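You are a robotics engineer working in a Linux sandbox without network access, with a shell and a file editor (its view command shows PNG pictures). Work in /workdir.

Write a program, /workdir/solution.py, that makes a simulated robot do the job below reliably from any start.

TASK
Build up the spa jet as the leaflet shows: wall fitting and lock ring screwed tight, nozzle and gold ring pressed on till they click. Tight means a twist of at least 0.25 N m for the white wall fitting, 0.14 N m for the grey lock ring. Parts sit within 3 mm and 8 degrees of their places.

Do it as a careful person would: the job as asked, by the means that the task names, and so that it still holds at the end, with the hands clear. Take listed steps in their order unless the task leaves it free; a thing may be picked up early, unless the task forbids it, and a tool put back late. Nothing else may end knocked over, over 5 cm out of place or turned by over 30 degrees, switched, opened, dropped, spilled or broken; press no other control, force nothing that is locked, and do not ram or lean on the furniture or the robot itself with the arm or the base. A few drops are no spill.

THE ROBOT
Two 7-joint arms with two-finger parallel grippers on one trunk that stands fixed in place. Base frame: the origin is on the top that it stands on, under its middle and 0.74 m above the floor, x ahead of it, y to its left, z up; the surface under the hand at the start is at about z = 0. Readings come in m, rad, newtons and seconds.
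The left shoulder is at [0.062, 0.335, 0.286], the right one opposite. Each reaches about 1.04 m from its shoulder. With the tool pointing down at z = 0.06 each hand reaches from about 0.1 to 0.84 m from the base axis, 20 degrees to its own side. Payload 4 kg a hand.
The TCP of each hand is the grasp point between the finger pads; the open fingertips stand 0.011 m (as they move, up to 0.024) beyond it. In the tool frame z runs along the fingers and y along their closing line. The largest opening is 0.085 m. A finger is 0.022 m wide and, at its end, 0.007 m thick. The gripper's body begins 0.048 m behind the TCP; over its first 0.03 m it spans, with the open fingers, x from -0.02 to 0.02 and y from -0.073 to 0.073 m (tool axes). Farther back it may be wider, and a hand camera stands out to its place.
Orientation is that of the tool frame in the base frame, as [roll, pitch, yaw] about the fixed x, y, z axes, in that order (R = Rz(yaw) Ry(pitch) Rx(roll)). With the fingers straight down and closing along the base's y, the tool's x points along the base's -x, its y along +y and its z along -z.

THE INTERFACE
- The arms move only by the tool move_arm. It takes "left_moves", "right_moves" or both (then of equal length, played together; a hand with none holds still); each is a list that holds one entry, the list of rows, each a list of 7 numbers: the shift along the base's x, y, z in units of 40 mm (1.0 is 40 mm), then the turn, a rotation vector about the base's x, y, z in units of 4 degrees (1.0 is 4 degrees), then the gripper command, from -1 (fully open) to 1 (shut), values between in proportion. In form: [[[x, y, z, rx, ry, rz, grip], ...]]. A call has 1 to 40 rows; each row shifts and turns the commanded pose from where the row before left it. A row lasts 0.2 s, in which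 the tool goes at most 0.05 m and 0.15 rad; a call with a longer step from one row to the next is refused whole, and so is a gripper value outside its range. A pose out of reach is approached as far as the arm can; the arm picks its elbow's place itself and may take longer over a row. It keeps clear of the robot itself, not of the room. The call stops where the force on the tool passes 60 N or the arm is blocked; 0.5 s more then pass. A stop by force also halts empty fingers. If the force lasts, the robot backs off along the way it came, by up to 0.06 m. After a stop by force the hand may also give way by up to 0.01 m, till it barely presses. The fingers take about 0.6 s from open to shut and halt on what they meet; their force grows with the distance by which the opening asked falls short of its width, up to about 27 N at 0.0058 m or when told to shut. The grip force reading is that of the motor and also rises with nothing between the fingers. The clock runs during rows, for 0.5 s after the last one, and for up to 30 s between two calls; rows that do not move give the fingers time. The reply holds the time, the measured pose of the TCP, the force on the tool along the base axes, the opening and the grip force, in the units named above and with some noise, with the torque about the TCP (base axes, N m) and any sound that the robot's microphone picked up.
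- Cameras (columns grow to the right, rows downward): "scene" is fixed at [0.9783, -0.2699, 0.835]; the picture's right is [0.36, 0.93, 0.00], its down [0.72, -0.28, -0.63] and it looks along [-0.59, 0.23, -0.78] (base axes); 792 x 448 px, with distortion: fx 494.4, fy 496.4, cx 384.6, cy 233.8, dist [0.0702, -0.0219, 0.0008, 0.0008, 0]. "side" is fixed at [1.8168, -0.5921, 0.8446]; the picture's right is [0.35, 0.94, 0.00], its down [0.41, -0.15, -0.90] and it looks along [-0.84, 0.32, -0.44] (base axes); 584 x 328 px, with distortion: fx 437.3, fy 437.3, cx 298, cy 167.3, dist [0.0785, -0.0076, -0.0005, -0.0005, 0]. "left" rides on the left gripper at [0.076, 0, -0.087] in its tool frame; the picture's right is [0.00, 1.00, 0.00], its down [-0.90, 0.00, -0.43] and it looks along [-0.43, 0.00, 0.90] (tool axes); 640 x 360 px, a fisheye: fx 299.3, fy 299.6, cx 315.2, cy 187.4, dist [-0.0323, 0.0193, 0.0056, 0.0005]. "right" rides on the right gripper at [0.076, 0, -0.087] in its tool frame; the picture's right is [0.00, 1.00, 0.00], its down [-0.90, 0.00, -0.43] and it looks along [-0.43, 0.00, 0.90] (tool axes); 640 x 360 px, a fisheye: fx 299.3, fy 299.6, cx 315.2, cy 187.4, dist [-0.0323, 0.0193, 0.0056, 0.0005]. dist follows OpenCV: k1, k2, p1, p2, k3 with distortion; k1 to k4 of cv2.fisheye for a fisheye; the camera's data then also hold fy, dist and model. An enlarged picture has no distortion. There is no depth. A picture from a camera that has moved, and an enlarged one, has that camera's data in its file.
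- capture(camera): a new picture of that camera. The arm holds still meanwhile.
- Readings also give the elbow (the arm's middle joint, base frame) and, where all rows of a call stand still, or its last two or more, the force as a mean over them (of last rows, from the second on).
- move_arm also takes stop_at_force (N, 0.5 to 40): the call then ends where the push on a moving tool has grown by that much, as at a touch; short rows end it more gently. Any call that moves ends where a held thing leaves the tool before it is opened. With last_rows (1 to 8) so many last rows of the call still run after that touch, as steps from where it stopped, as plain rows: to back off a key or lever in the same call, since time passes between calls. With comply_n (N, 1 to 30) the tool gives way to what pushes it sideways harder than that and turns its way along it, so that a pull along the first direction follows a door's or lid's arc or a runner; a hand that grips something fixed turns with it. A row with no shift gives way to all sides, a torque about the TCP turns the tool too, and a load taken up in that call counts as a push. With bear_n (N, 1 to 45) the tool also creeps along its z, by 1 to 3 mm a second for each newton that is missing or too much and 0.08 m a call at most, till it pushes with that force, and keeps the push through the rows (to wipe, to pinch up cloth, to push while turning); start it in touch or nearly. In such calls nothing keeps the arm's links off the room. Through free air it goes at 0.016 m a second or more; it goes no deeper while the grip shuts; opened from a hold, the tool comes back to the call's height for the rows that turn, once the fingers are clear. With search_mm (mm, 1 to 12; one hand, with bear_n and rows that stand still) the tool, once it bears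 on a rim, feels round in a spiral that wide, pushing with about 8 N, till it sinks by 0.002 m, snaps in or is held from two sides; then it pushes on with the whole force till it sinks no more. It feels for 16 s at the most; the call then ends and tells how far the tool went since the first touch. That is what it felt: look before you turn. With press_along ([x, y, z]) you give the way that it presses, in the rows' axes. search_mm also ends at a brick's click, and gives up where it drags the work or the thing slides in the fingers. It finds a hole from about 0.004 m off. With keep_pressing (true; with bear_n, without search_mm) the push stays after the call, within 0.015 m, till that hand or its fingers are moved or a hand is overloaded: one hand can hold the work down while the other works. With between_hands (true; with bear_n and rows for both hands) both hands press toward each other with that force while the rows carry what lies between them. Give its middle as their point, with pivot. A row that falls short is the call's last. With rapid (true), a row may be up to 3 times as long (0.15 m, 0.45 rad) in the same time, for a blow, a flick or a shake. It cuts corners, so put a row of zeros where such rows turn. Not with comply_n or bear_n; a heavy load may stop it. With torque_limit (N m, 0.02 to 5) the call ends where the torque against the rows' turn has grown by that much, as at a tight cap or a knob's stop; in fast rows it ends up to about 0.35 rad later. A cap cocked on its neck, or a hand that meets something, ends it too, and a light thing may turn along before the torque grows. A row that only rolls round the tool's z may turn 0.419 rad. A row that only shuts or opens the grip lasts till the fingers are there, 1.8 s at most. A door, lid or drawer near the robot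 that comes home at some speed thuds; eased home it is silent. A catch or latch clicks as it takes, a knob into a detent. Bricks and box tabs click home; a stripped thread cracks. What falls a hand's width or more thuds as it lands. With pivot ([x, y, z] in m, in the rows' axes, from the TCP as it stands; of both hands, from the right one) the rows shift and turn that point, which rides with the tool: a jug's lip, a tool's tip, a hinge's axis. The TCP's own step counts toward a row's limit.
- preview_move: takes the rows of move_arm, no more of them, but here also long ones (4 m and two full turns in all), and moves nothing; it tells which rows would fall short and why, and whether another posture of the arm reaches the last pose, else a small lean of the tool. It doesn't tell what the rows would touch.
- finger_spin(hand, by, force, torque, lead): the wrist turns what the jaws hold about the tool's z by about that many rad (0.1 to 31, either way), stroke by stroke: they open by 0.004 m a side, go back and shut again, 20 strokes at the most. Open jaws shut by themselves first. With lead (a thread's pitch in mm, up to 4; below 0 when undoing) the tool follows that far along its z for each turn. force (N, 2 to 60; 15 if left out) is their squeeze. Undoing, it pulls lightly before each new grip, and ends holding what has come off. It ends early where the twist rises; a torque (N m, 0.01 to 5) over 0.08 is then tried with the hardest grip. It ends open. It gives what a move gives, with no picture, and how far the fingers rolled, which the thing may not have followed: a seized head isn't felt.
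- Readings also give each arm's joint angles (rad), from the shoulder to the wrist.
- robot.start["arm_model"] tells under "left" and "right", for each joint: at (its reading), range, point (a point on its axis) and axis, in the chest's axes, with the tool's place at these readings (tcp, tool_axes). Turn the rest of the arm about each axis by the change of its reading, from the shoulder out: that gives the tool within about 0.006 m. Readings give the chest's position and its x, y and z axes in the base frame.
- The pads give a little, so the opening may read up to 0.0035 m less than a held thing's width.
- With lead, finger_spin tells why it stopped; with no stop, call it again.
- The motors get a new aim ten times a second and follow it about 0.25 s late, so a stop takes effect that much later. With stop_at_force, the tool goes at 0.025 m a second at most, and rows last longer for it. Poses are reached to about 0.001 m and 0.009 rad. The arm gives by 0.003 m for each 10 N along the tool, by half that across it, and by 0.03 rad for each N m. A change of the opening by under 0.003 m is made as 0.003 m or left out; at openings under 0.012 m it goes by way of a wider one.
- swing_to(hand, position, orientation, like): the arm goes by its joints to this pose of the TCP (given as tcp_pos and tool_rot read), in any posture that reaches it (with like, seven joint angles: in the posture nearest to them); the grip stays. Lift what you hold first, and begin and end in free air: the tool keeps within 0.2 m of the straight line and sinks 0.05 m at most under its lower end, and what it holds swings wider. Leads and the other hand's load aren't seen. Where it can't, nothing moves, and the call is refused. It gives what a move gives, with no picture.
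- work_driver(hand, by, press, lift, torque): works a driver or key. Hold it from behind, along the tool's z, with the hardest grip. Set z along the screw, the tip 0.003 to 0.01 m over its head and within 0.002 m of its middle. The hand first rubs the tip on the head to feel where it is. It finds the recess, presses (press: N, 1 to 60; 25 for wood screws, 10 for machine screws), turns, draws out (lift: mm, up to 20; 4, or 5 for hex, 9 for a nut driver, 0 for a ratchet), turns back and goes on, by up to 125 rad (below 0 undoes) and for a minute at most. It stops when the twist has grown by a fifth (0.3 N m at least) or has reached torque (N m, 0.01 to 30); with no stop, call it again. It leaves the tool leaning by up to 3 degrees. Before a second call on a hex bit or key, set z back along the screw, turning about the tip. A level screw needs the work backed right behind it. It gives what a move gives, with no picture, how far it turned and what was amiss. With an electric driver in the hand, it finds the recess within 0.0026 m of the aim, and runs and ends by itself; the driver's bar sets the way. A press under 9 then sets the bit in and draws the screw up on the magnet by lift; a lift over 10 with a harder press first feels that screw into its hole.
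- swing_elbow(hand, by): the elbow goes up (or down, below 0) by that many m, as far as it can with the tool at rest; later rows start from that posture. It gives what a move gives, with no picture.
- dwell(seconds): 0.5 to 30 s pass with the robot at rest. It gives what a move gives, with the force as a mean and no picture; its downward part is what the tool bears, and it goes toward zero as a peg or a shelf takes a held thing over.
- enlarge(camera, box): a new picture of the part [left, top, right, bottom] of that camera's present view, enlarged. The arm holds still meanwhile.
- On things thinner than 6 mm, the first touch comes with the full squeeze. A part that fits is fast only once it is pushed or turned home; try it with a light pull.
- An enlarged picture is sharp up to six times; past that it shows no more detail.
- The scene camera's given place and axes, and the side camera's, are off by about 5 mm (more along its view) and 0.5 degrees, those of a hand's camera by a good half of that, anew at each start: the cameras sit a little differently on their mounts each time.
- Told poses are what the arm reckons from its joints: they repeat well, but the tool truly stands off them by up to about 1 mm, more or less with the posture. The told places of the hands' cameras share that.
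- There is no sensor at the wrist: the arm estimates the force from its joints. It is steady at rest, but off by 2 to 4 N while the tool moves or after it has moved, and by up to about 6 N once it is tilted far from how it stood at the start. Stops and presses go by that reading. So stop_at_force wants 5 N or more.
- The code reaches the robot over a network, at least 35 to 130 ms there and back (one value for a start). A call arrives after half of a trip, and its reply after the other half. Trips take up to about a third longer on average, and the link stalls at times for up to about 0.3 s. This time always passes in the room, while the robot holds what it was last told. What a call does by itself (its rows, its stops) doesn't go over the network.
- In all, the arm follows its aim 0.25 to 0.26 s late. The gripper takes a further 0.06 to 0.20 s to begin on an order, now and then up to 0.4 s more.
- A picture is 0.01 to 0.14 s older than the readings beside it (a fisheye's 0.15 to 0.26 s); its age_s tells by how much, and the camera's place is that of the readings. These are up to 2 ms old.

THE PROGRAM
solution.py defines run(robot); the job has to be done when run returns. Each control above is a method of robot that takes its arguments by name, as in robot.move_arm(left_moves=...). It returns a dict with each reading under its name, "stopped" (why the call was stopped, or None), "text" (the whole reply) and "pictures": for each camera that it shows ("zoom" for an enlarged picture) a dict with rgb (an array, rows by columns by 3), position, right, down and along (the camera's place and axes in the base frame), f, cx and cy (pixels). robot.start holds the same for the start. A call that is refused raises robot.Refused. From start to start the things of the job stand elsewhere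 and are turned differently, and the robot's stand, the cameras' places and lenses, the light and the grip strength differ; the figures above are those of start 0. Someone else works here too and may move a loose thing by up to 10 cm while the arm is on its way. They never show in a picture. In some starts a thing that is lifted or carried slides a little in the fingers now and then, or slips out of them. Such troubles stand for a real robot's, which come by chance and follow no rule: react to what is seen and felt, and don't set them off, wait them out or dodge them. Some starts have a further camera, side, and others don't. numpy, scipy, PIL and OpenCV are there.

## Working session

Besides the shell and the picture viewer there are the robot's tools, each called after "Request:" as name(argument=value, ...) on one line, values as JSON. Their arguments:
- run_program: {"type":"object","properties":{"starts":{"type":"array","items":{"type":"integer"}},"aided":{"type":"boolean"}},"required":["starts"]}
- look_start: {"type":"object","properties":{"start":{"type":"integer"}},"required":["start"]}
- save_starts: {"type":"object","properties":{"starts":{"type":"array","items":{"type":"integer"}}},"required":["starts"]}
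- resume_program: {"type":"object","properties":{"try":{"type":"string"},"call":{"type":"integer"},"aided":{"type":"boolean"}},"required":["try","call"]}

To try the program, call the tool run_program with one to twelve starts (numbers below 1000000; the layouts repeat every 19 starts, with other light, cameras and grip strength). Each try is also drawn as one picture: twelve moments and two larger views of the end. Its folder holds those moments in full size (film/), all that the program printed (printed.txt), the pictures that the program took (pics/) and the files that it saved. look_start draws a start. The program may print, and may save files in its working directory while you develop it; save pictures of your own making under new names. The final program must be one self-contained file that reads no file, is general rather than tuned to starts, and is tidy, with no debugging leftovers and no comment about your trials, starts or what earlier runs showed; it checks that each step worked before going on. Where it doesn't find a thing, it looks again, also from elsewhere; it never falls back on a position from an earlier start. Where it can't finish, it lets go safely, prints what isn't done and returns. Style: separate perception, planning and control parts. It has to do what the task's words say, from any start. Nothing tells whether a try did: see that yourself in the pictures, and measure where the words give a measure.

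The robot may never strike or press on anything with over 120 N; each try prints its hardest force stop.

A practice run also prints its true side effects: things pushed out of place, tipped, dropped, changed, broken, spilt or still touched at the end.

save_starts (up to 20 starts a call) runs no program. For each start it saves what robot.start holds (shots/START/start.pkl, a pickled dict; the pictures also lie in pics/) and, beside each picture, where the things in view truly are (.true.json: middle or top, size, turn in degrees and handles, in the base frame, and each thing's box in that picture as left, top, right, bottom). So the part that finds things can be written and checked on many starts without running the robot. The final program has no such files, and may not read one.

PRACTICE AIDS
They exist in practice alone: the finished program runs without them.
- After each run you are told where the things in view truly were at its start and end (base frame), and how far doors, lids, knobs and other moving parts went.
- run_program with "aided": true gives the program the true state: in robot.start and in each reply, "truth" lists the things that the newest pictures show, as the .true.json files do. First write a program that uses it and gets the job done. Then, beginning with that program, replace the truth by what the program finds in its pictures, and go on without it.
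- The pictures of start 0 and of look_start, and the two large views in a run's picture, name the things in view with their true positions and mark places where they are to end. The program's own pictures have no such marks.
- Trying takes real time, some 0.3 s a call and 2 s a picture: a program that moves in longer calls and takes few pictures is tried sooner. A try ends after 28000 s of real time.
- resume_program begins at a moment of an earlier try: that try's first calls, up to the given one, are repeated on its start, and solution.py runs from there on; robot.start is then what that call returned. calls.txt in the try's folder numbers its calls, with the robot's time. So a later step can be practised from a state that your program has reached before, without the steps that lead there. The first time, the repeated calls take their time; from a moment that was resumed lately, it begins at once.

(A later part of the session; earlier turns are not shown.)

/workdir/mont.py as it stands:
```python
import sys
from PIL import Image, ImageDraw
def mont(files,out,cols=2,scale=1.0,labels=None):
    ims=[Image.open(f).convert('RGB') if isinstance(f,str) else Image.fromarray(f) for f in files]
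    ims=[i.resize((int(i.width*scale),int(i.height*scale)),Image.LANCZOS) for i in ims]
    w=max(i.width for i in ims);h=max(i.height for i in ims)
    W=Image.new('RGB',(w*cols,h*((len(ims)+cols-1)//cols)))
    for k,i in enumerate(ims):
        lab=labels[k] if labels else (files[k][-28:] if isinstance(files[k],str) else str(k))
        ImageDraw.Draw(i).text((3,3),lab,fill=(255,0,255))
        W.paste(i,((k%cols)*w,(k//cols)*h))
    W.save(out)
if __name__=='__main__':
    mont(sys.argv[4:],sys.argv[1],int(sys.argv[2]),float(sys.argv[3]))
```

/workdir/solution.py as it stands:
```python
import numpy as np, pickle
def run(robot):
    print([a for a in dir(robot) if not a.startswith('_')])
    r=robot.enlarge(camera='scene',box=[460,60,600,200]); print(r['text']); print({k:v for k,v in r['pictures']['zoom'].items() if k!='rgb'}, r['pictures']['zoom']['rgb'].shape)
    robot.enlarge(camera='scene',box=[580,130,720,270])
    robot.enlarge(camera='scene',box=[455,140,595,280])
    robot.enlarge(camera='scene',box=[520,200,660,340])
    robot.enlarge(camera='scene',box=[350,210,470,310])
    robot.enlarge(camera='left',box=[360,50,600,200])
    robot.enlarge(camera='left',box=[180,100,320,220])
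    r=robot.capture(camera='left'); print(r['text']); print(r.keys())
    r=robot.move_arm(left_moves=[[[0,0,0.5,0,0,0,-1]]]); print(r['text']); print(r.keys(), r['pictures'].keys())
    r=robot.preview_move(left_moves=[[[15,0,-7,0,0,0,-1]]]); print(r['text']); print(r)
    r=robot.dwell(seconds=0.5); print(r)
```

View /workdir/v/a.png

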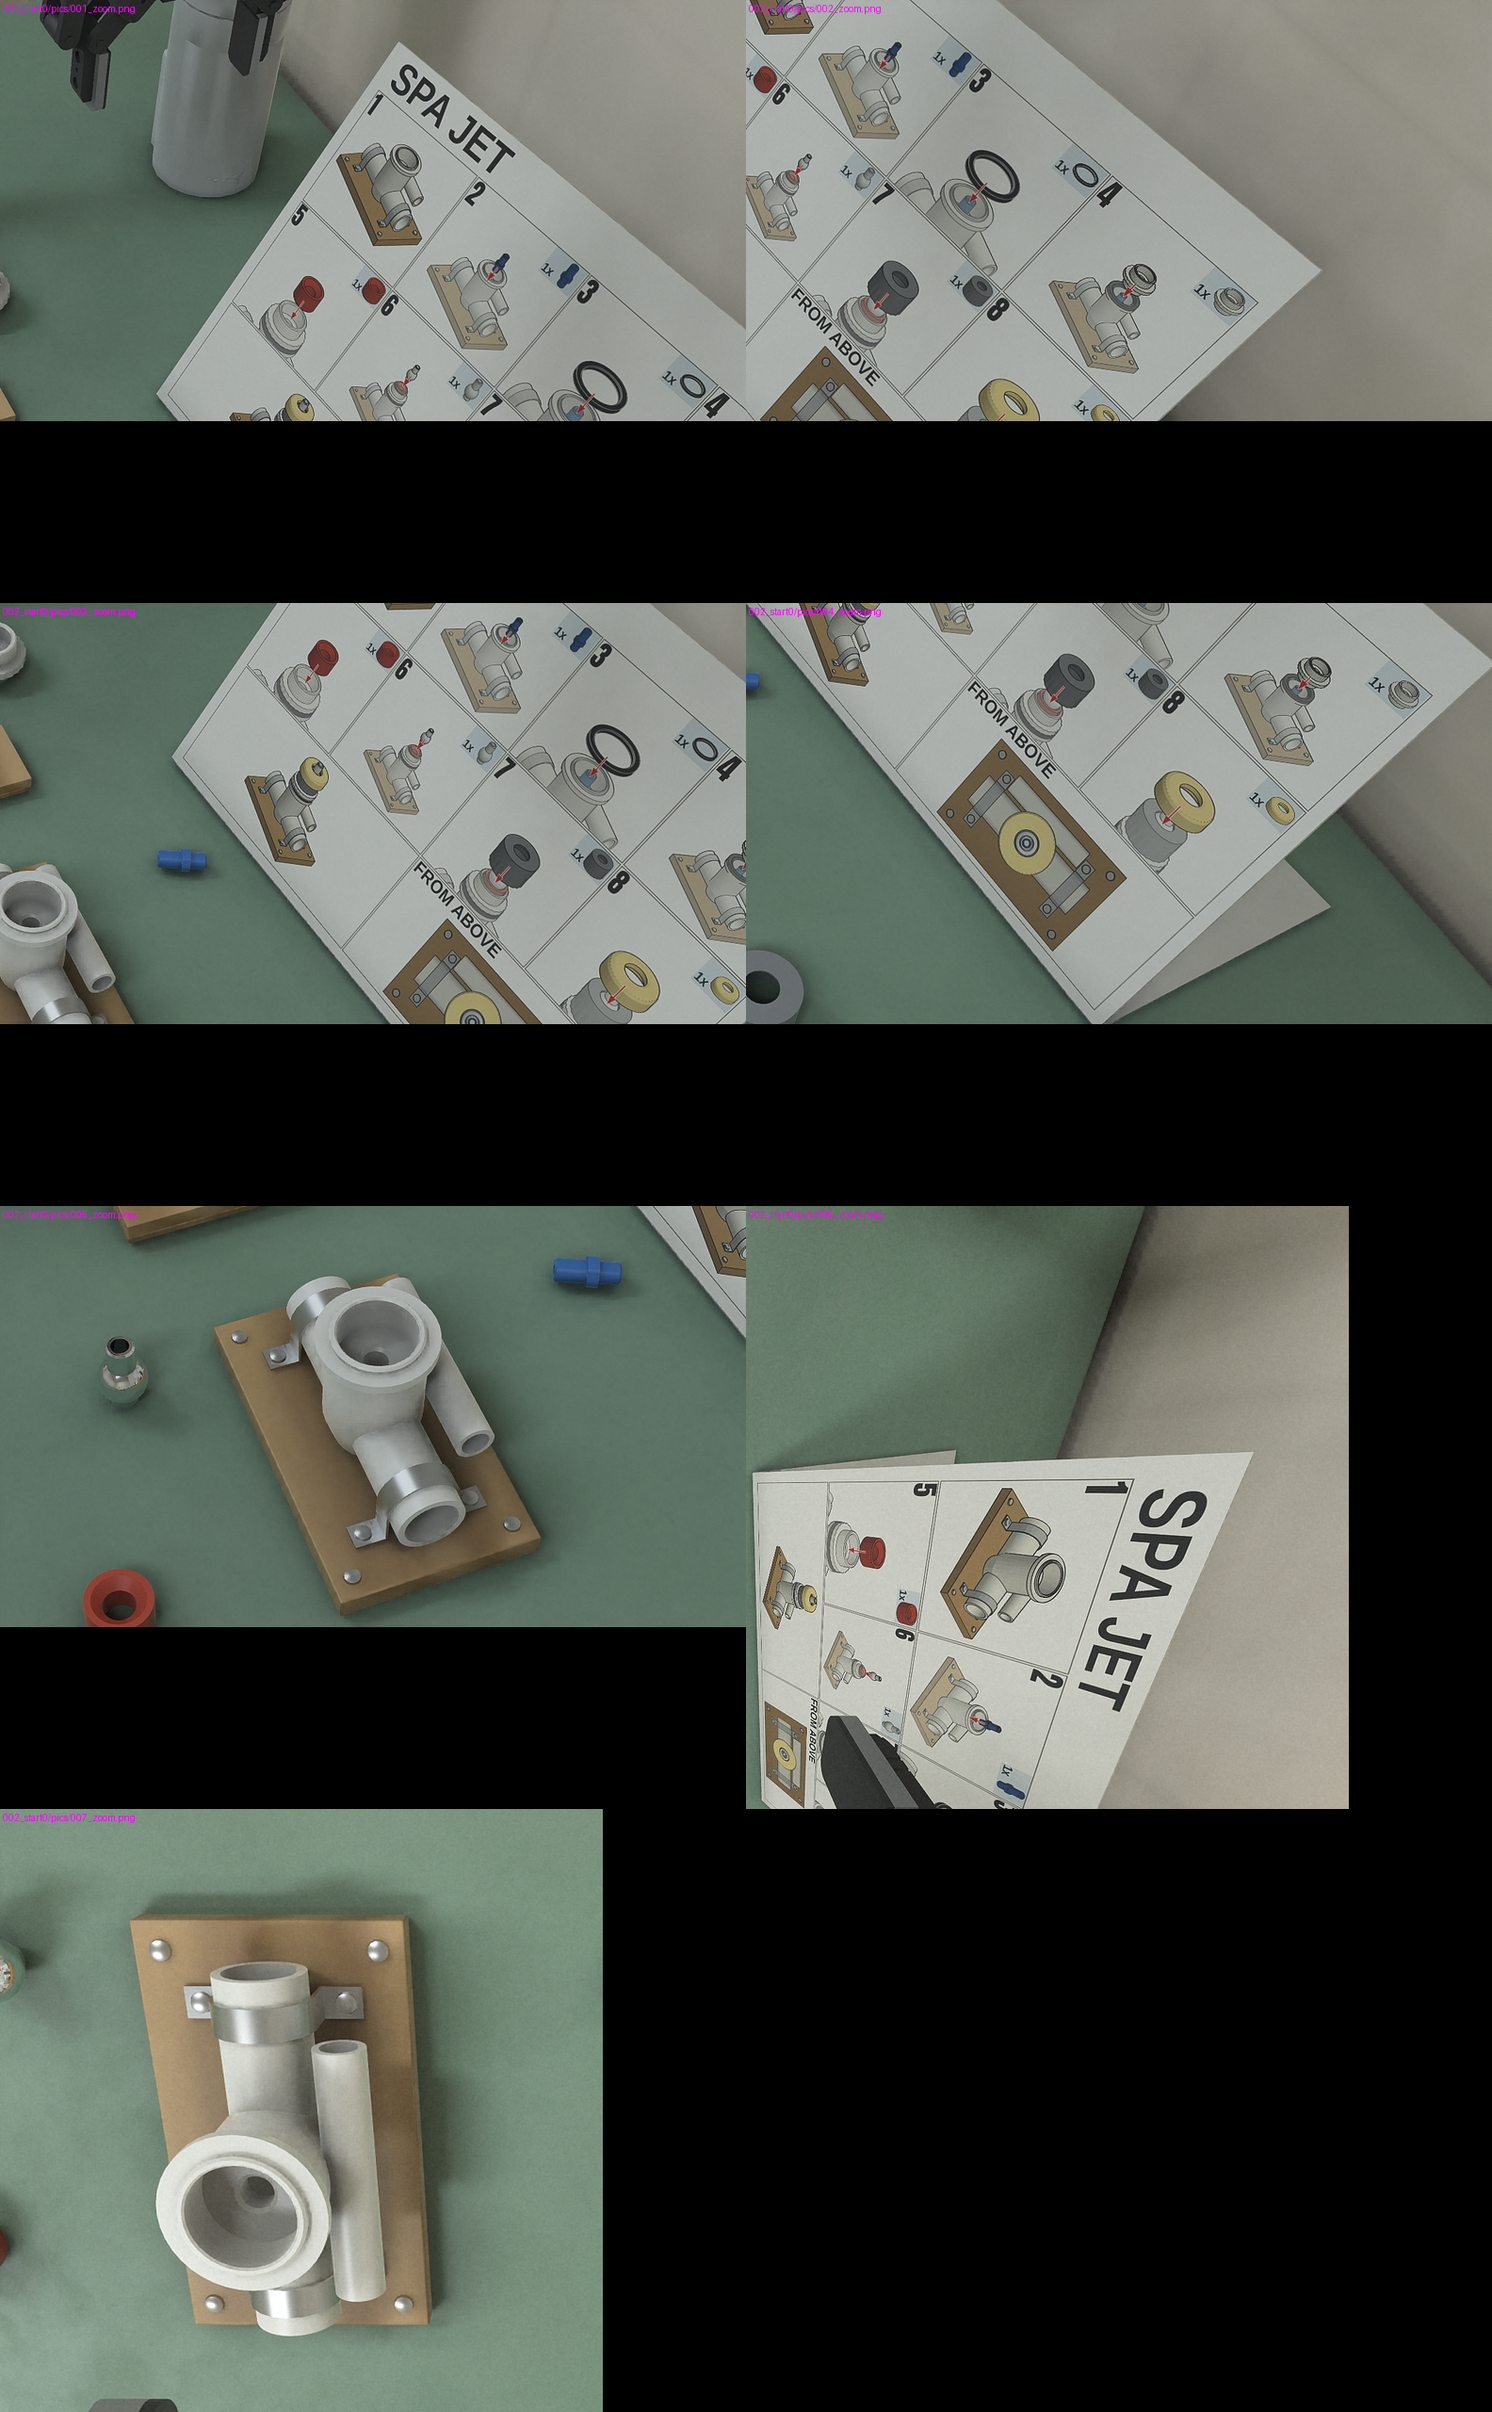

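```bash
cd /workdir; mkdir -p dev; cat > dev/lib0.py <<'EOF'
import numpy as np, cv2, pickle, math, time
from scipy.spatial.transform import Rotation as Rot
def rpy(v): return Rot.from_euler('xyz',v).as_matrix()
def rv(v): return Rot.from_rotvec(v).as_matrix()
def unit(v):
    v=np.asarray(v,float); return v/np.linalg.norm(v)
DOWN=np.diag([-1.,1,-1])
def down(yaw=0,pitch=0):
    "pitch>0 : fingers lean toward heading"
    return rv([0,0,yaw])@rv([0,-pitch,0])@DOWN
CAM_P=np.array([0.076,0,-0.087]); CAM_A=unit([-0.431,0,0.902])
def gcmd(w): return float(np.clip(1-2*w/0.085,-1,1))
class Arm:
    def __init__(s,robot,hand):
        s.r=robot; s.h=hand; s.last=robot.start; s.grip=-1.
        s.p=np.array(robot.start[hand+'_tcp_pos']); s.R=rpy(robot.start[hand+'_tool_rot'])
        w=robot.start[hand+'_gripper_width']; f=robot.start[hand+'_gripper_force']
        s.grip=1. if f>10 else gcmd(w)
    def take(s,r):
        s.last=r; s.p=np.array(r[s.h+'_tcp_pos']); s.R=rpy(r[s.h+'_tool_rot']); return r
    def rows(s,p,R,step=0.04,ang=0.13,n=None):
        d=np.asarray(p)-s.p; w=Rot.from_matrix(R@s.R.T).as_rotvec()
        n=n or max(1,math.ceil(np.linalg.norm(d)/step),math.ceil(np.linalg.norm(w)/ang))
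        return [[*(d/n/0.04),*(np.degrees(w)/n/4),s.grip]]*n
    def send(s,rows,**k):
        return s.take(s.r.move_arm(**{s.h+'_moves':[[list(map(float,r)) for r in rows]]},**k))
    def go(s,p,R=None,step=0.04,hold=0,**k):
        R=s.R if R is None else R
        rows=s.rows(p,R,step)+[[0]*6+[s.grip]]*hold
        while rows:
            r=s.send(rows[:40],**k); rows=rows[40:]
            if r['stopped']: print('STOP',r['stopped']); break
        return r
    def setgrip(s,w,n=2):
        s.grip=gcmd(w); return s.send([[0]*6+[s.grip]]*n)
    def look(s,target,R,dist):
        p=np.asarray(target)-R@(CAM_P+CAM_A*dist)
        r=s.go(p,R,hold=1); print('look err',np.round(s.p-p,4),s.last[s.h+'_joint angles'])
    def zoom(s,half=60,c=(315,187)):
        return s.r.enlarge(camera=s.h,box=[c[0]-half,c[1]-half,c[0]+half,c[1]+half])['pictures']['zoom']
    def show(s,tag=''):
        r=s.last;h=s.h
        print(tag,'t',r['time_s'],'p',r[h+'_tcp_pos'],'rot',r[h+'_tool_rot'],'F',r[h+'_contact_force'],'T',r[h+'_torque'],'w',r[h+'_gripper_width'],'g',r[h+'_gripper_force'],'stop',r['stopped'],{k:v for k,v in r.items() if not k.startswith(('left_','right_','chest')) and k not in('text','truth','pictures','time_s','stopped','arm_model') and 'joints allow' not in k})
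def truth(r): return {t['name']:t for t in r['truth']}
EOF
cat > dev/e1.py <<'EOF'
def run(robot):
    import os; print(os.getcwd(), os.listdir('.'), os.path.exists('/workdir/dev'))
    T=truth(robot.start); L=Arm(robot,'left'); Rr=Arm(robot,'right')
    # leaflet
    R=down(np.radians(90),np.radians(20))
    L.go([0.45,0.0,0.33],R)
    L.look([0.47,0.30,0.18],R,0.30); robot.capture(camera='left'); L.zoom(55); L.zoom(55,(415,187)); L.zoom(55,(315,270)); L.zoom(55,(230,270)); L.zoom(55,(415,270))
    L.go([0.35,0.05,0.33],down(0))
    L.go([0.25,0.35,0.38],down(0))
    A=Rr
    A.go([0.46,-0.1,0.25],down(0))
    for pitch,d in ((-25.5,0.17),(0,0.2),(30,0.2)):
        A.look([0.46,-0.016,0.07],down(0,np.radians(pitch)),d); A.zoom(75)
    A.look([0.46,-0.016,0.07],down(np.radians(90),np.radians(45)),0.25); A.zoom(75)
    A.look([0.46,-0.016,0.07],down(np.radians(90),np.radians(0)),0.25); A.zoom(75)
EOF
cat dev/lib0.py dev/e1.py > solution.py
```

```text
(no output)
```

Request:
run_program(starts=[0], aided=true)

```text
start 0: the program ran to its end; ended at 27 s after 21 calls; force stops 0; side effects: none; picture: runs/003_start0/film.png
truly, at the start (base frame, m): black gasket middle [0.157, -0.121, 0.011], turned 10.0 degrees; red ball seat middle [0.501, -0.16, 0.009], turned -139.0 degrees; silver eyeball middle [0.382, -0.119, 0.021], turned 43.0 degrees; blue nozzle middle [0.396, 0.126, 0.009], turned -115.0 degrees; white wall fitting middle [0.156, 0.074, 0.018], turned -98.0 degrees; grey lock ring middle [0.631, 0.025, 0.015], turned 102.0 degrees; gold face ring middle [0.726, -0.006, 0.009], turned 83.0 degrees; spa jet leaflet middle [0.498, 0.283, 0.133], turned 6.0 degrees; jet parts block middle [0.26, -0.016, 0.008], turned 0.0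 degrees
truly, at the end (base frame, m): black gasket middle [0.157, -0.121, 0.011], turned 10.0 degrees; red ball seat middle [0.501, -0.16, 0.009], turned -139.0 degrees; silver eyeball middle [0.382, -0.119, 0.021], turned 43.0 degrees; blue nozzle middle [0.396, 0.126, 0.009], turned -115.0 degrees; white wall fitting middle [0.156, 0.074, 0.018], turned -98.0 degrees; grey lock ring middle [0.631, 0.025, 0.015], turned 102.0 degrees; gold face ring middle [0.726, -0.006, 0.009], turned 83.0 degrees; jet parts block middle [0.26, -0.016, 0.008], turned 0.0 degrees; spa jet leaflet middle [0.498, 0.283, 0.133], turned 6.0 degrees; gasket rest middle [0.157, -0.121, 0.004], turned 10.0 degrees
/workdir/runs/003_start0 ['.link', 'solution.py', 'printed.txt', 'pics'] True
look err [ 0.      0.0014 -0.0003] [0.518, 0.414, -0.031, 1.306, 0.307, 1.611, 1.007]
look err [-0.0008 -0.0003 -0.0003] [0.19, 1.168, -0.977, 0.916, 0.532, 1.679, 2.234]
look err [0.0008 0.0011 0.    ] [0.134, 0.808, -0.995, 1.511, 0.705, 1.204, 1.901]
look err [-0.      0.0001  0.0006] [0.574, 0.532, -0.627, 2.044, 1.223, 0.829, 1.087]
look err [ 0.0005 -0.0002 -0.0009] [-0.607, 0.784, -0.819, 1.974, 2.695, -0.588, 1.916]
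look err [0.0001 0.0002 0.    ] [0.716, 0.51, 0.159, 1.506, 3.056, -1.131, 1.031]
```

```bash
cd /workdir; ls runs/003_start0/pics | tr '\n' ' '; python3 mont.py v/a.png 3 0.8 runs/003_start0/pics/00[2-6]_zoom.png runs/003_start0/pics/001_left.png; python3 mont.py v/b.png 3 0.8 runs/003_start0/pics/00[7-9]_zoom.png runs/003_start0/pics/01*_zoom.png
```

```text
000_left.json 000_left.png 000_right.json 000_right.png 000_scene.json 000_scene.png 000_side.json 000_side.png 004_left.json 004_left.png 005_zoom.json 005_zoom.png 006_zoom.json 006_zoom.png 007_zoom.json 007_zoom.png 008_zoom.json 008_zoom.png 009_zoom.json 009_zoom.png 015_zoom.json 015_zoom.png 018_zoom.json 018_zoom.png 020_zoom.json 020_zoom.png 023_zoom.json 023_zoom.png 025_zoom.json 025_zoom.png Traceback (most recent call last):
  File "/workdir/mont.py", line 14, in <module>
    mont(sys.argv[4:],sys.argv[1],int(sys.argv[2]),float(sys.argv[3]))
    ~~~~^^^^^^^^^^^^^^^^^^^^^^^^^^^^^^^^^^^^^^^^^^^^^^^^^^^^^^^^^^^^^^
  File "/workdir/mont.py", line 4, in mont
    ims=[Image.open(f).convert('RGB') if isinstance(f,str) else Image.fromarray(f) for f in files]
         ~~~~~~~~~~^^^
    fp = builtins.open(filename, "rb")
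FileNotFoundError: [Errno 2] No such file or directory: 'runs/003_start0/pics/001_left.png'
```

View /workdir/v/a.png

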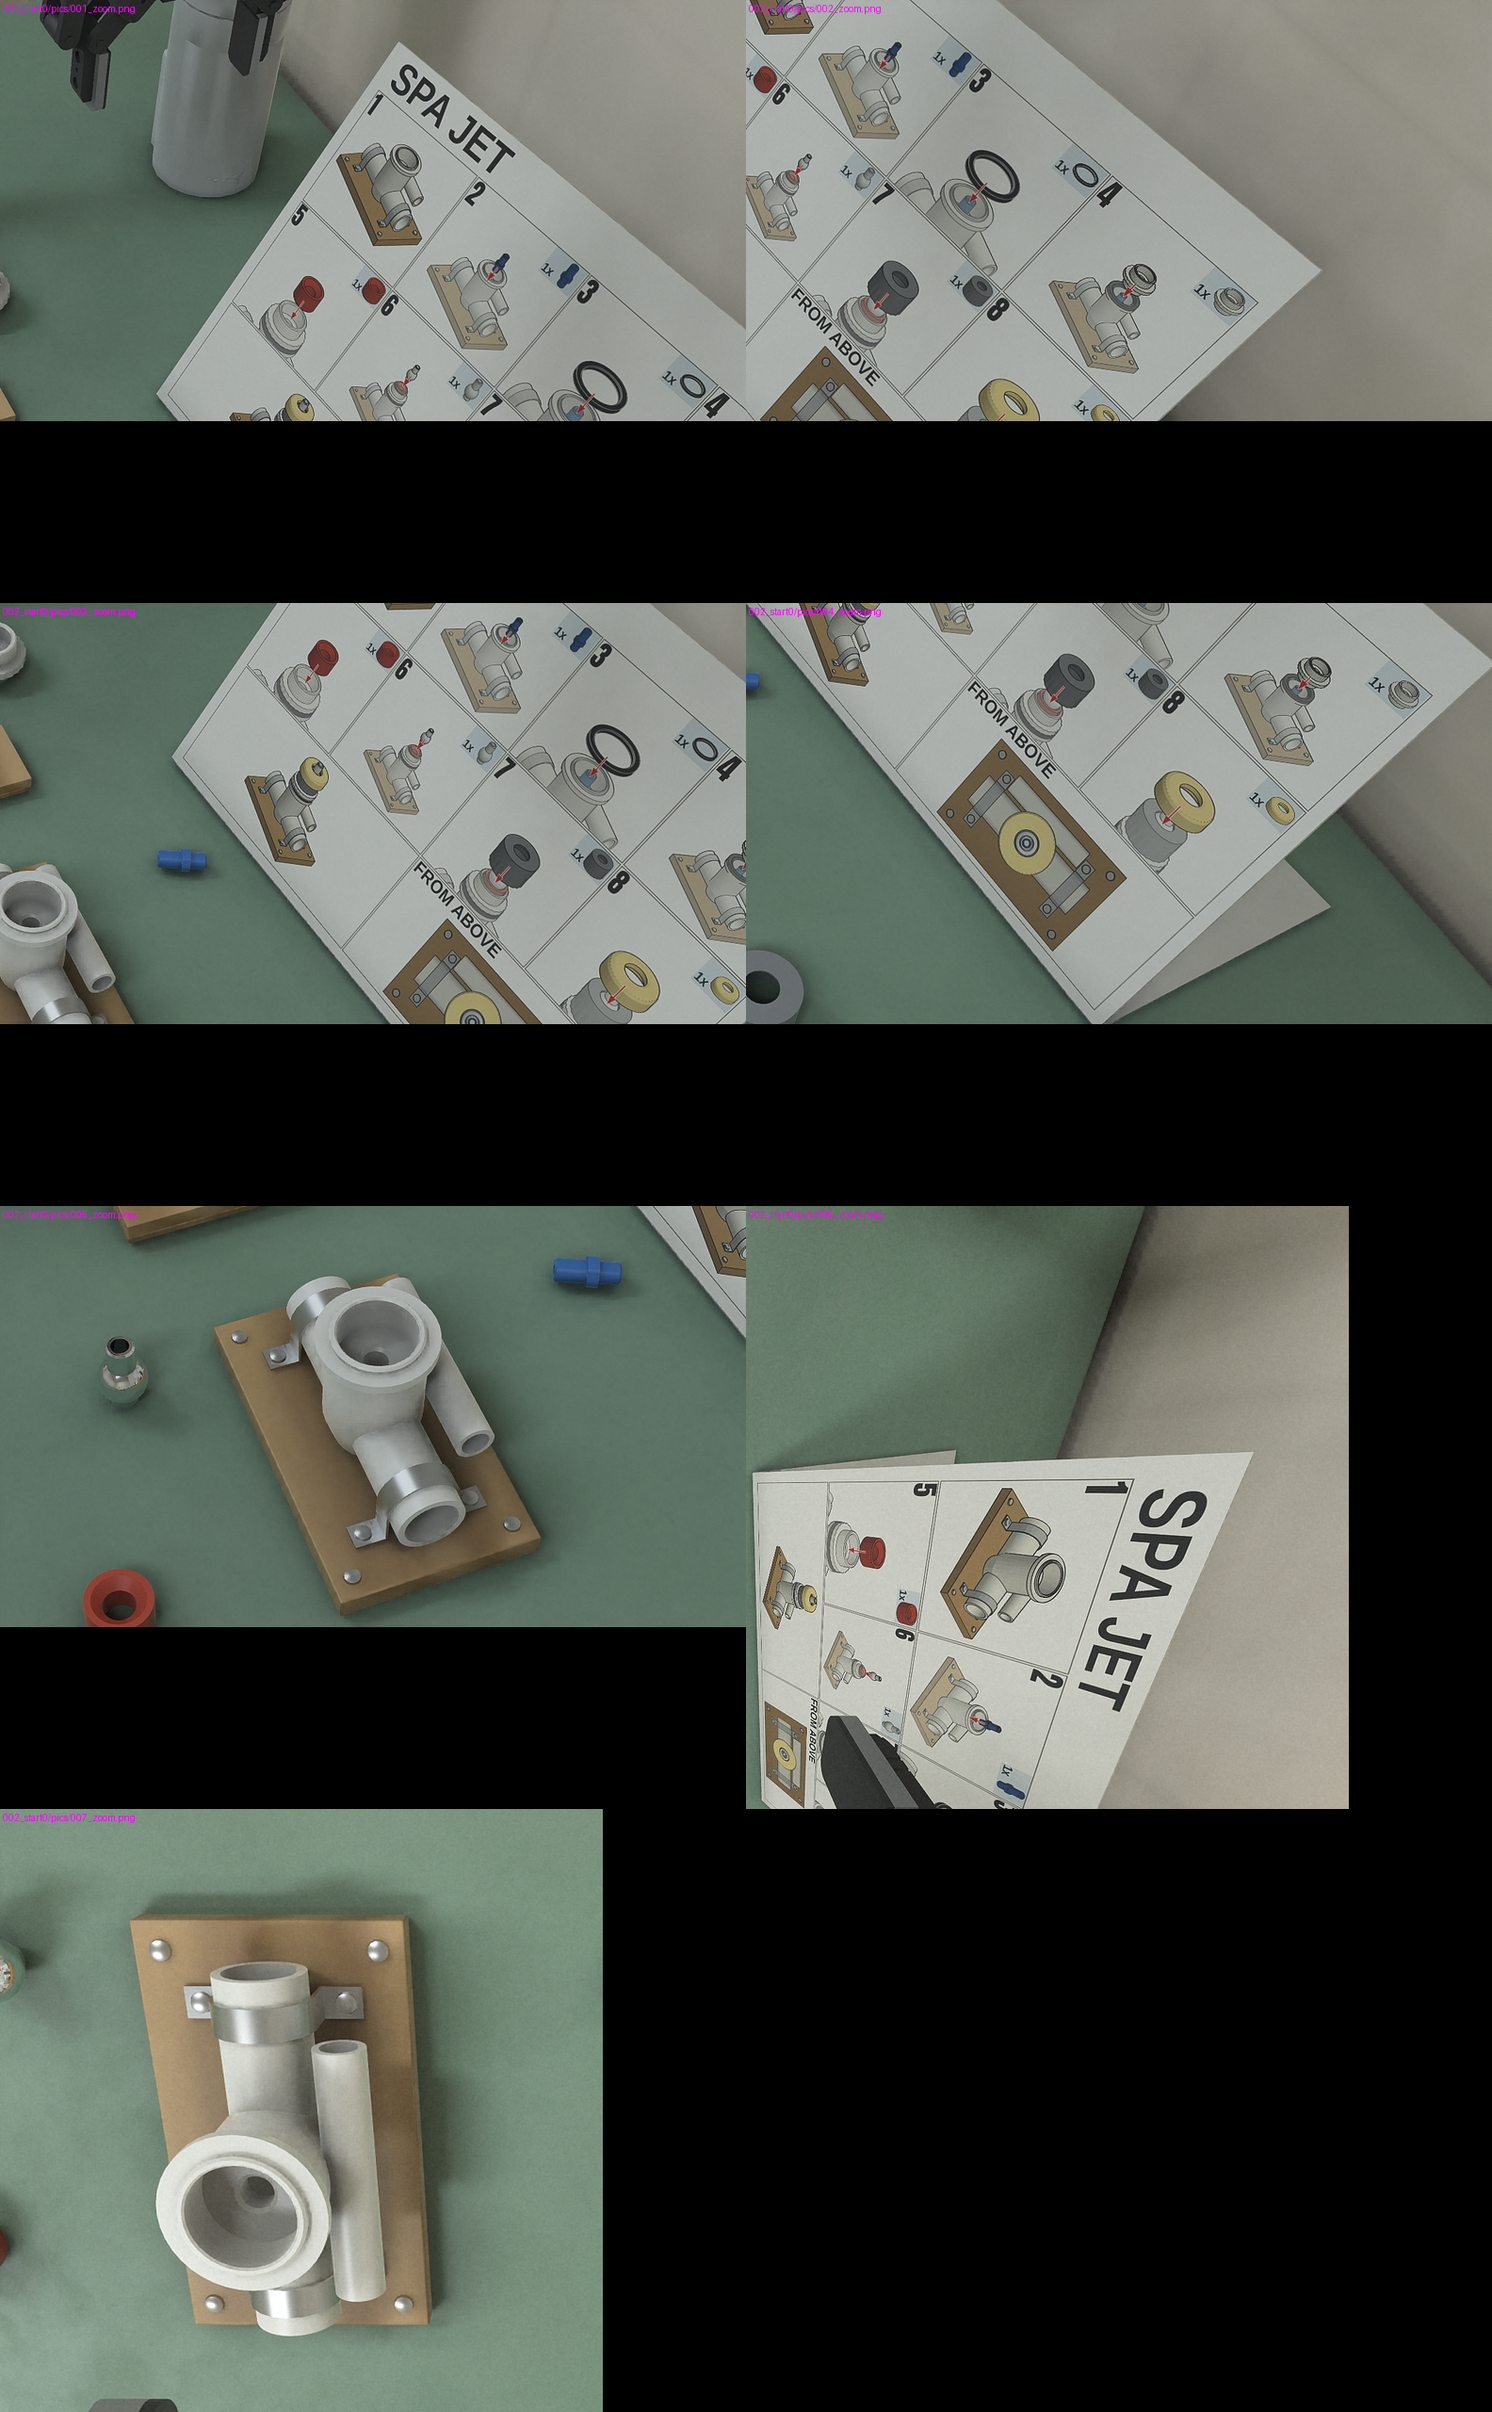

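View /workdir/v/b.png

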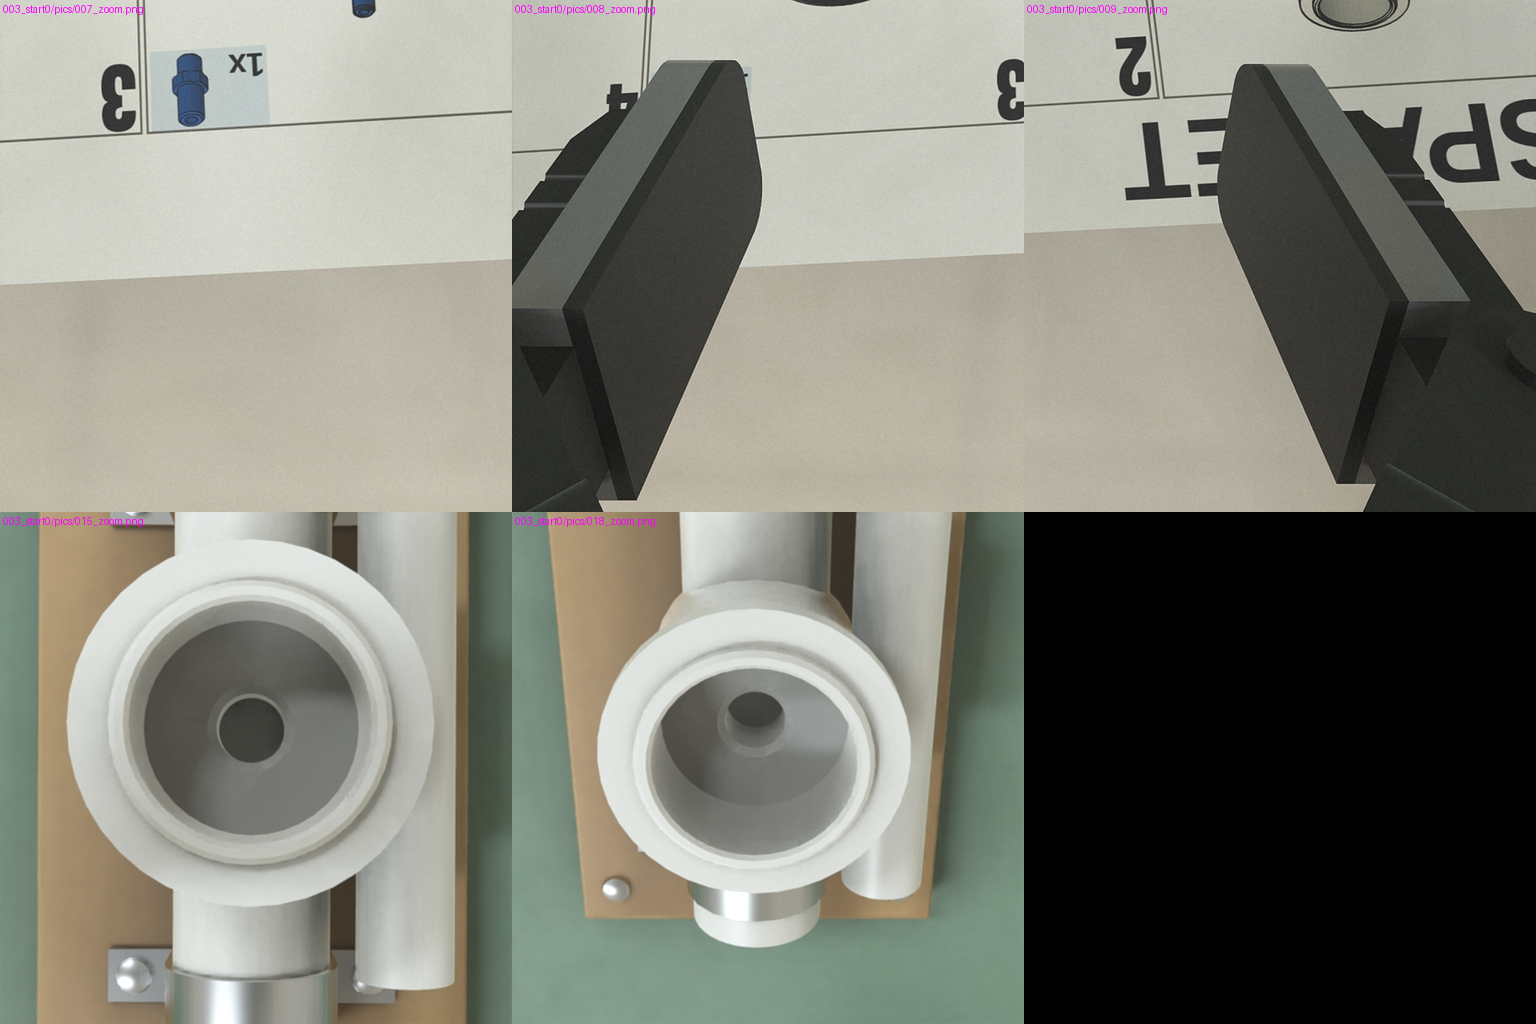

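```bash
cd /workdir; python3 mont.py v/a.png 3 0.7 runs/003_start0/pics/00[5-6]_zoom.png runs/003_start0/pics/004_left.png runs/003_start0/pics/02*_zoom.png; cat runs/003_start0/pics/015_zoom.json
```

```text
{"position": [0.4589, -0.0166, 0.2395], "right": [-0.0026, 1.0, -0.0007], "down": [1.0, 0.0026, -0.0021], "along": [-0.0021, -0.0007, -1.0], "f": 1218.1, "cx": 320.9, "cy": 321.8, "age_s": 0.2}
```

View /workdir/v/a.png

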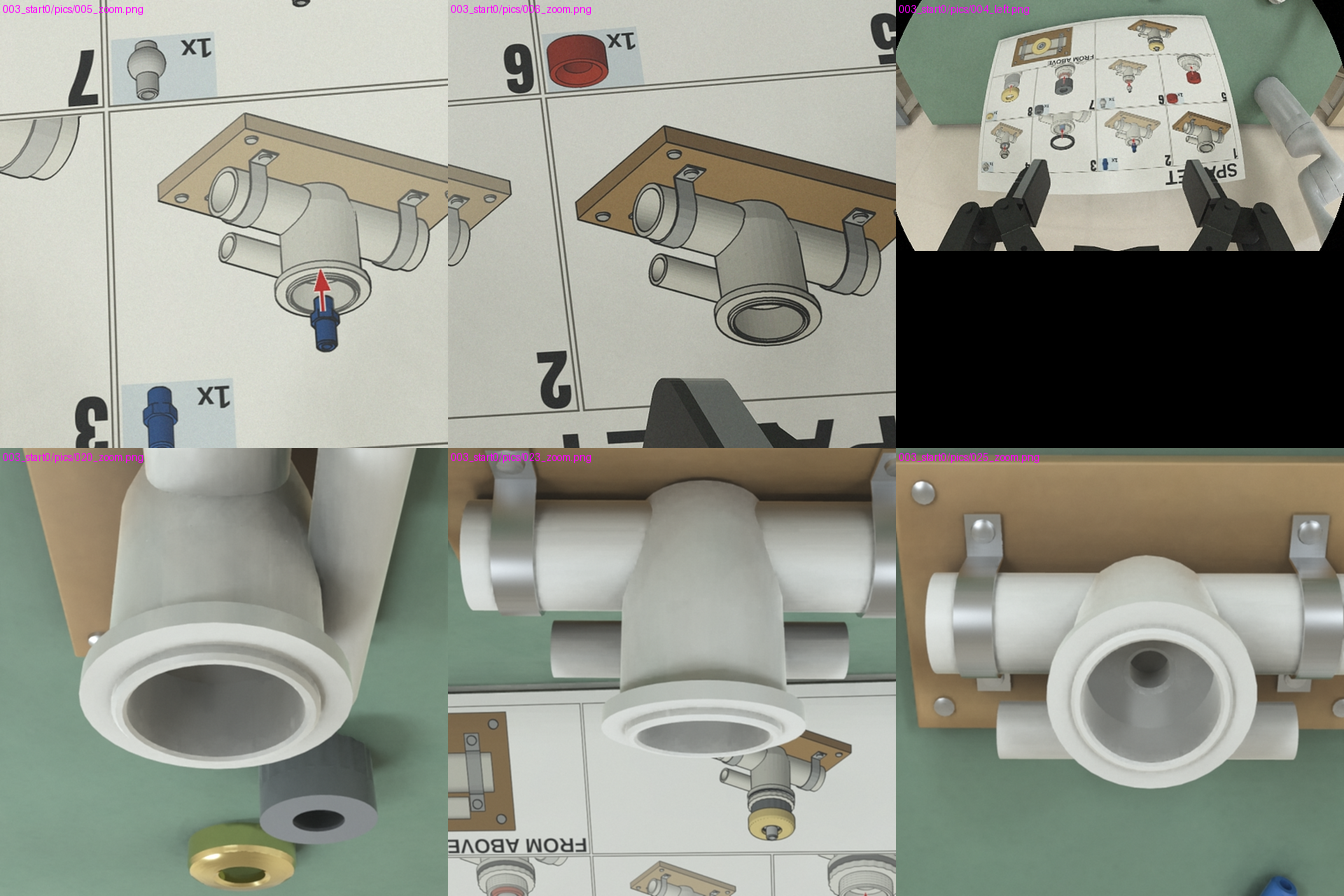

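```bash
cd /workdir; cat > dev/e2.py <<'EOF'
def run(robot):
    T=truth(robot.start); L=Arm(robot,'left'); A=Arm(robot,'right')
    L.go([0.25,0.35,0.38],down(0))
    out={}
    def views(name,c,specs,half=55):
        for yaw,pitch,d in specs:
            R=down(np.radians(yaw),np.radians(pitch))
            p=np.asarray(c)-R@(CAM_P+CAM_A*d)
            A.go([*A.p[:2],max(A.p[2],0.16)]); A.go([*p[:2],max(p[2],0.16)],R)
            A.look(c,R,d); A.send([[0]*6+[A.grip]]); z=A.zoom(half); out.setdefault(name,[]).append((z,A.p.copy(),A.R.copy()))
    C=lambda n:T[n]['centre']
    views('body',[0.46,-0.016,0.07],[(0,0,0.2),(90,0,0.2),(180,0,0.2),(90,-25,0.19),(90,35,0.25)],62)
    views('seat',C('red ball seat'),[(0,-25,0.17),(0,0,0.18),(0,30,0.22)],36)
    views('eye',C('silver eyeball'),[(45,-25,0.18),(45,0,0.18),(45,35,0.24)],36)
    views('lock',C('grey lock ring'),[(45,-25,0.18),(45,0,0.18),(70,35,0.26)],55)
    views('gold',C('gold face ring'),[(45,-25,0.18),(45,0,0.18),(70,35,0.26)],55)
    views('nozzle',C('blue nozzle'),[(60,-25,0.18),(60,0,0.18)],36)
    views('block',C('jet parts block'),[(60,-25,0.2),(60,0,0.2)],80)
    views('gasket',C('black gasket'),[(100,-25,0.2),(100,0,0.2),(140,30,0.26)],62)
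    views('fit',C('white wall fitting'),[(135,-25,0.2),(135,0,0.2),(135,35,0.26)],55)
    pickle.dump(out,open('views.pkl','wb'))
EOF
cat dev/lib0.py dev/e2.py > solution.py
```

```text
(no output)
```

Request:
run_program(starts=[0], aided=true)

```text
start 0: the program ran to its end; ended at 135 s after 136 calls; force stops 0; side effects: none; picture: runs/004_start0/film.png
truly, at the start (base frame, m): black gasket middle [0.157, -0.121, 0.011], turned 10.0 degrees; red ball seat middle [0.501, -0.16, 0.009], turned -139.0 degrees; silver eyeball middle [0.382, -0.119, 0.021], turned 43.0 degrees; blue nozzle middle [0.396, 0.126, 0.009], turned -115.0 degrees; white wall fitting middle [0.156, 0.074, 0.018], turned -98.0 degrees; grey lock ring middle [0.631, 0.025, 0.015], turned 102.0 degrees; gold face ring middle [0.726, -0.006, 0.009], turned 83.0 degrees; spa jet leaflet middle [0.498, 0.283, 0.133], turned 6.0 degrees; jet parts block middle [0.26, -0.016, 0.008], turned 0.0 degrees
truly, at the end (base frame, m): black gasket middle [0.157, -0.121, 0.011], turned 10.0 degrees; red ball seat middle [0.501, -0.16, 0.009], turned -139.0 degrees; silver eyeball middle [0.382, -0.119, 0.021], turned 43.0 degrees; blue nozzle middle [0.396, 0.126, 0.009], turned -115.0 degrees; white wall fitting middle [0.156, 0.074, 0.018], turned -98.0 degrees; grey lock ring middle [0.631, 0.025, 0.015], turned 102.0 degrees; gold face ring middle [0.726, -0.006, 0.009], turned 83.0 degrees; jet parts block middle [0.26, -0.016, 0.008], turned 0.0 degrees; gasket rest middle [0.157, -0.121, 0.004], turned 10.0 degrees; spa jet leaflet middle [0.498, 0.283, 0.133], turned 6.0 degrees
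look err [ 0.0006 -0.0001  0.0001] [0.136, 0.808, -0.991, 1.51, 0.703, 1.21, 1.901]
look err [-0.0032  0.0001  0.0001] [0.105, 1.494, -2.044, 1.513, 1.517, 2.049, 3.06]
look err [-0.0155 -0.0103 -0.0003] [0.101, 1.496, -2.046, 1.525, 1.515, 2.044, 3.056]
look err [-0.007  -0.0304  0.0105] [0.175, 1.435, -1.923, 1.429, 1.482, 2.051, 3.058]
look err [-0.0043  0.0465 -0.0027] [-0.094, 1.684, -2.309, 1.782, 1.56, 2.039, 3.061]
look err [-0.      0.0008 -0.0005] [-0.145, 1.339, -1.271, 1.08, 0.894, 1.707, 2.265]
look err [ 0.0001  0.0001 -0.    ] [-0.298, 1.1, -1.295, 1.702, 1.114, 1.267, 1.88]
look err [-0.0007  0.0005 -0.0004] [-0.086, 0.77, -1.096, 2.377, 1.756, 1.012, 0.843]
look err [0.0003 0.0001 0.0003] [0.082, 1.203, -1.248, 1.44, 0.899, 1.679, 2.538]
look err [ 0.     -0.0003 -0.    ] [-0.215, 1.023, -1.393, 1.988, 1.108, 1.213, 2.293]
look err [0.0162 0.016  0.0485] [-0.756, 0.813, -1.794, 2.525, 1.419, 0.848, 1.944]
look err [-0.0665 -0.0446  0.0723] [0.417, 1.365, -1.679, 0.431, 1.562, 2.049, 3.061]
look err [-0.0004  0.0002 -0.0004] [0.246, 1.459, -1.707, 0.771, 1.59, 1.74, 2.906]
look err [0.0048 0.0109 0.0421] [-0.358, 1.58, -1.99, 1.613, 1.597, 1.447, 3.058]
look err [-0.1271 -0.0738  0.0785] [-0.215, 1.529, -1.984, 1.393, 1.6, 1.588, 3.058]
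look err [-0.0774 -0.039   0.0669] [-0.106, 1.461, -1.89, 1.18, 1.573, 1.616, 3.056]
look err [-0.0378  0.0629  0.049 ] [-0.11, 1.457, -1.908, 1.171, 1.576, 1.632, 3.065]
look err [-0.001  -0.0011 -0.0003] [0.857, 1.459, -1.344, 0.279, 1.286, 2.044, 3.051]
look err [-0.0011  0.0008 -0.0006] [0.394, 1.288, -1.424, 1.332, 1.26, 1.503, 2.498]
look err [-0.0003  0.0001 -0.0009] [0.429, 1.236, -1.333, 1.477, 0.899, 1.695, 2.365]
look err [-0.0005  0.0001 -0.0003] [0.175, 1.047, -1.475, 2.054, 1.134, 1.258, 2.056]
look err [-0.0004  0.0002  0.0003] [0.588, 1.138, -1.438, 2.04, 0.915, 1.58, 2.388]
look err [ 0.0003 -0.0007 -0.0004] [0.168, 1.072, -1.759, 2.461, 1.107, 1.3, 2.276]
look err [-0.0131  0.0087  0.0383] [-0.105, 1.824, -2.651, 2.307, 0.874, 2.051, 3.061]
look err [-0.0003 -0.0008 -0.0002] [0.99, 1.22, -1.372, 1.541, 1.168, 1.827, 3.035]
look err [ 0.0001 -0.0004 -0.0003] [0.56, 1.306, -1.702, 1.883, 1.274, 1.616, 3.032]
look err [-0.0273  0.0235  0.0391] [0.38, 1.791, -2.45, 2.066, 1.367, 2.044, 3.056]
```

```bash
cd /workdir; cat > dev/vw.py <<'EOF'
import pickle,sys
sys.path.insert(0,'/workdir')
from mont import mont
o=pickle.load(open('runs/004_start0/views.pkl','rb'))
sel=[('seat',0),('seat',2),('eye',0),('eye',1),('eye',2),('lock',1),('nozzle',0),('block',0),('gasket',0),('gasket',1),('fit',0),('fit',2)]
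mont([o[n][i][0]['rgb'][::-1,::-1].copy() for n,i in sel],'v/a.png',4,0.6,[f'{n}{i}' for n,i in sel])
EOF
python3 dev/vw.py
```

```text
(no output)
```

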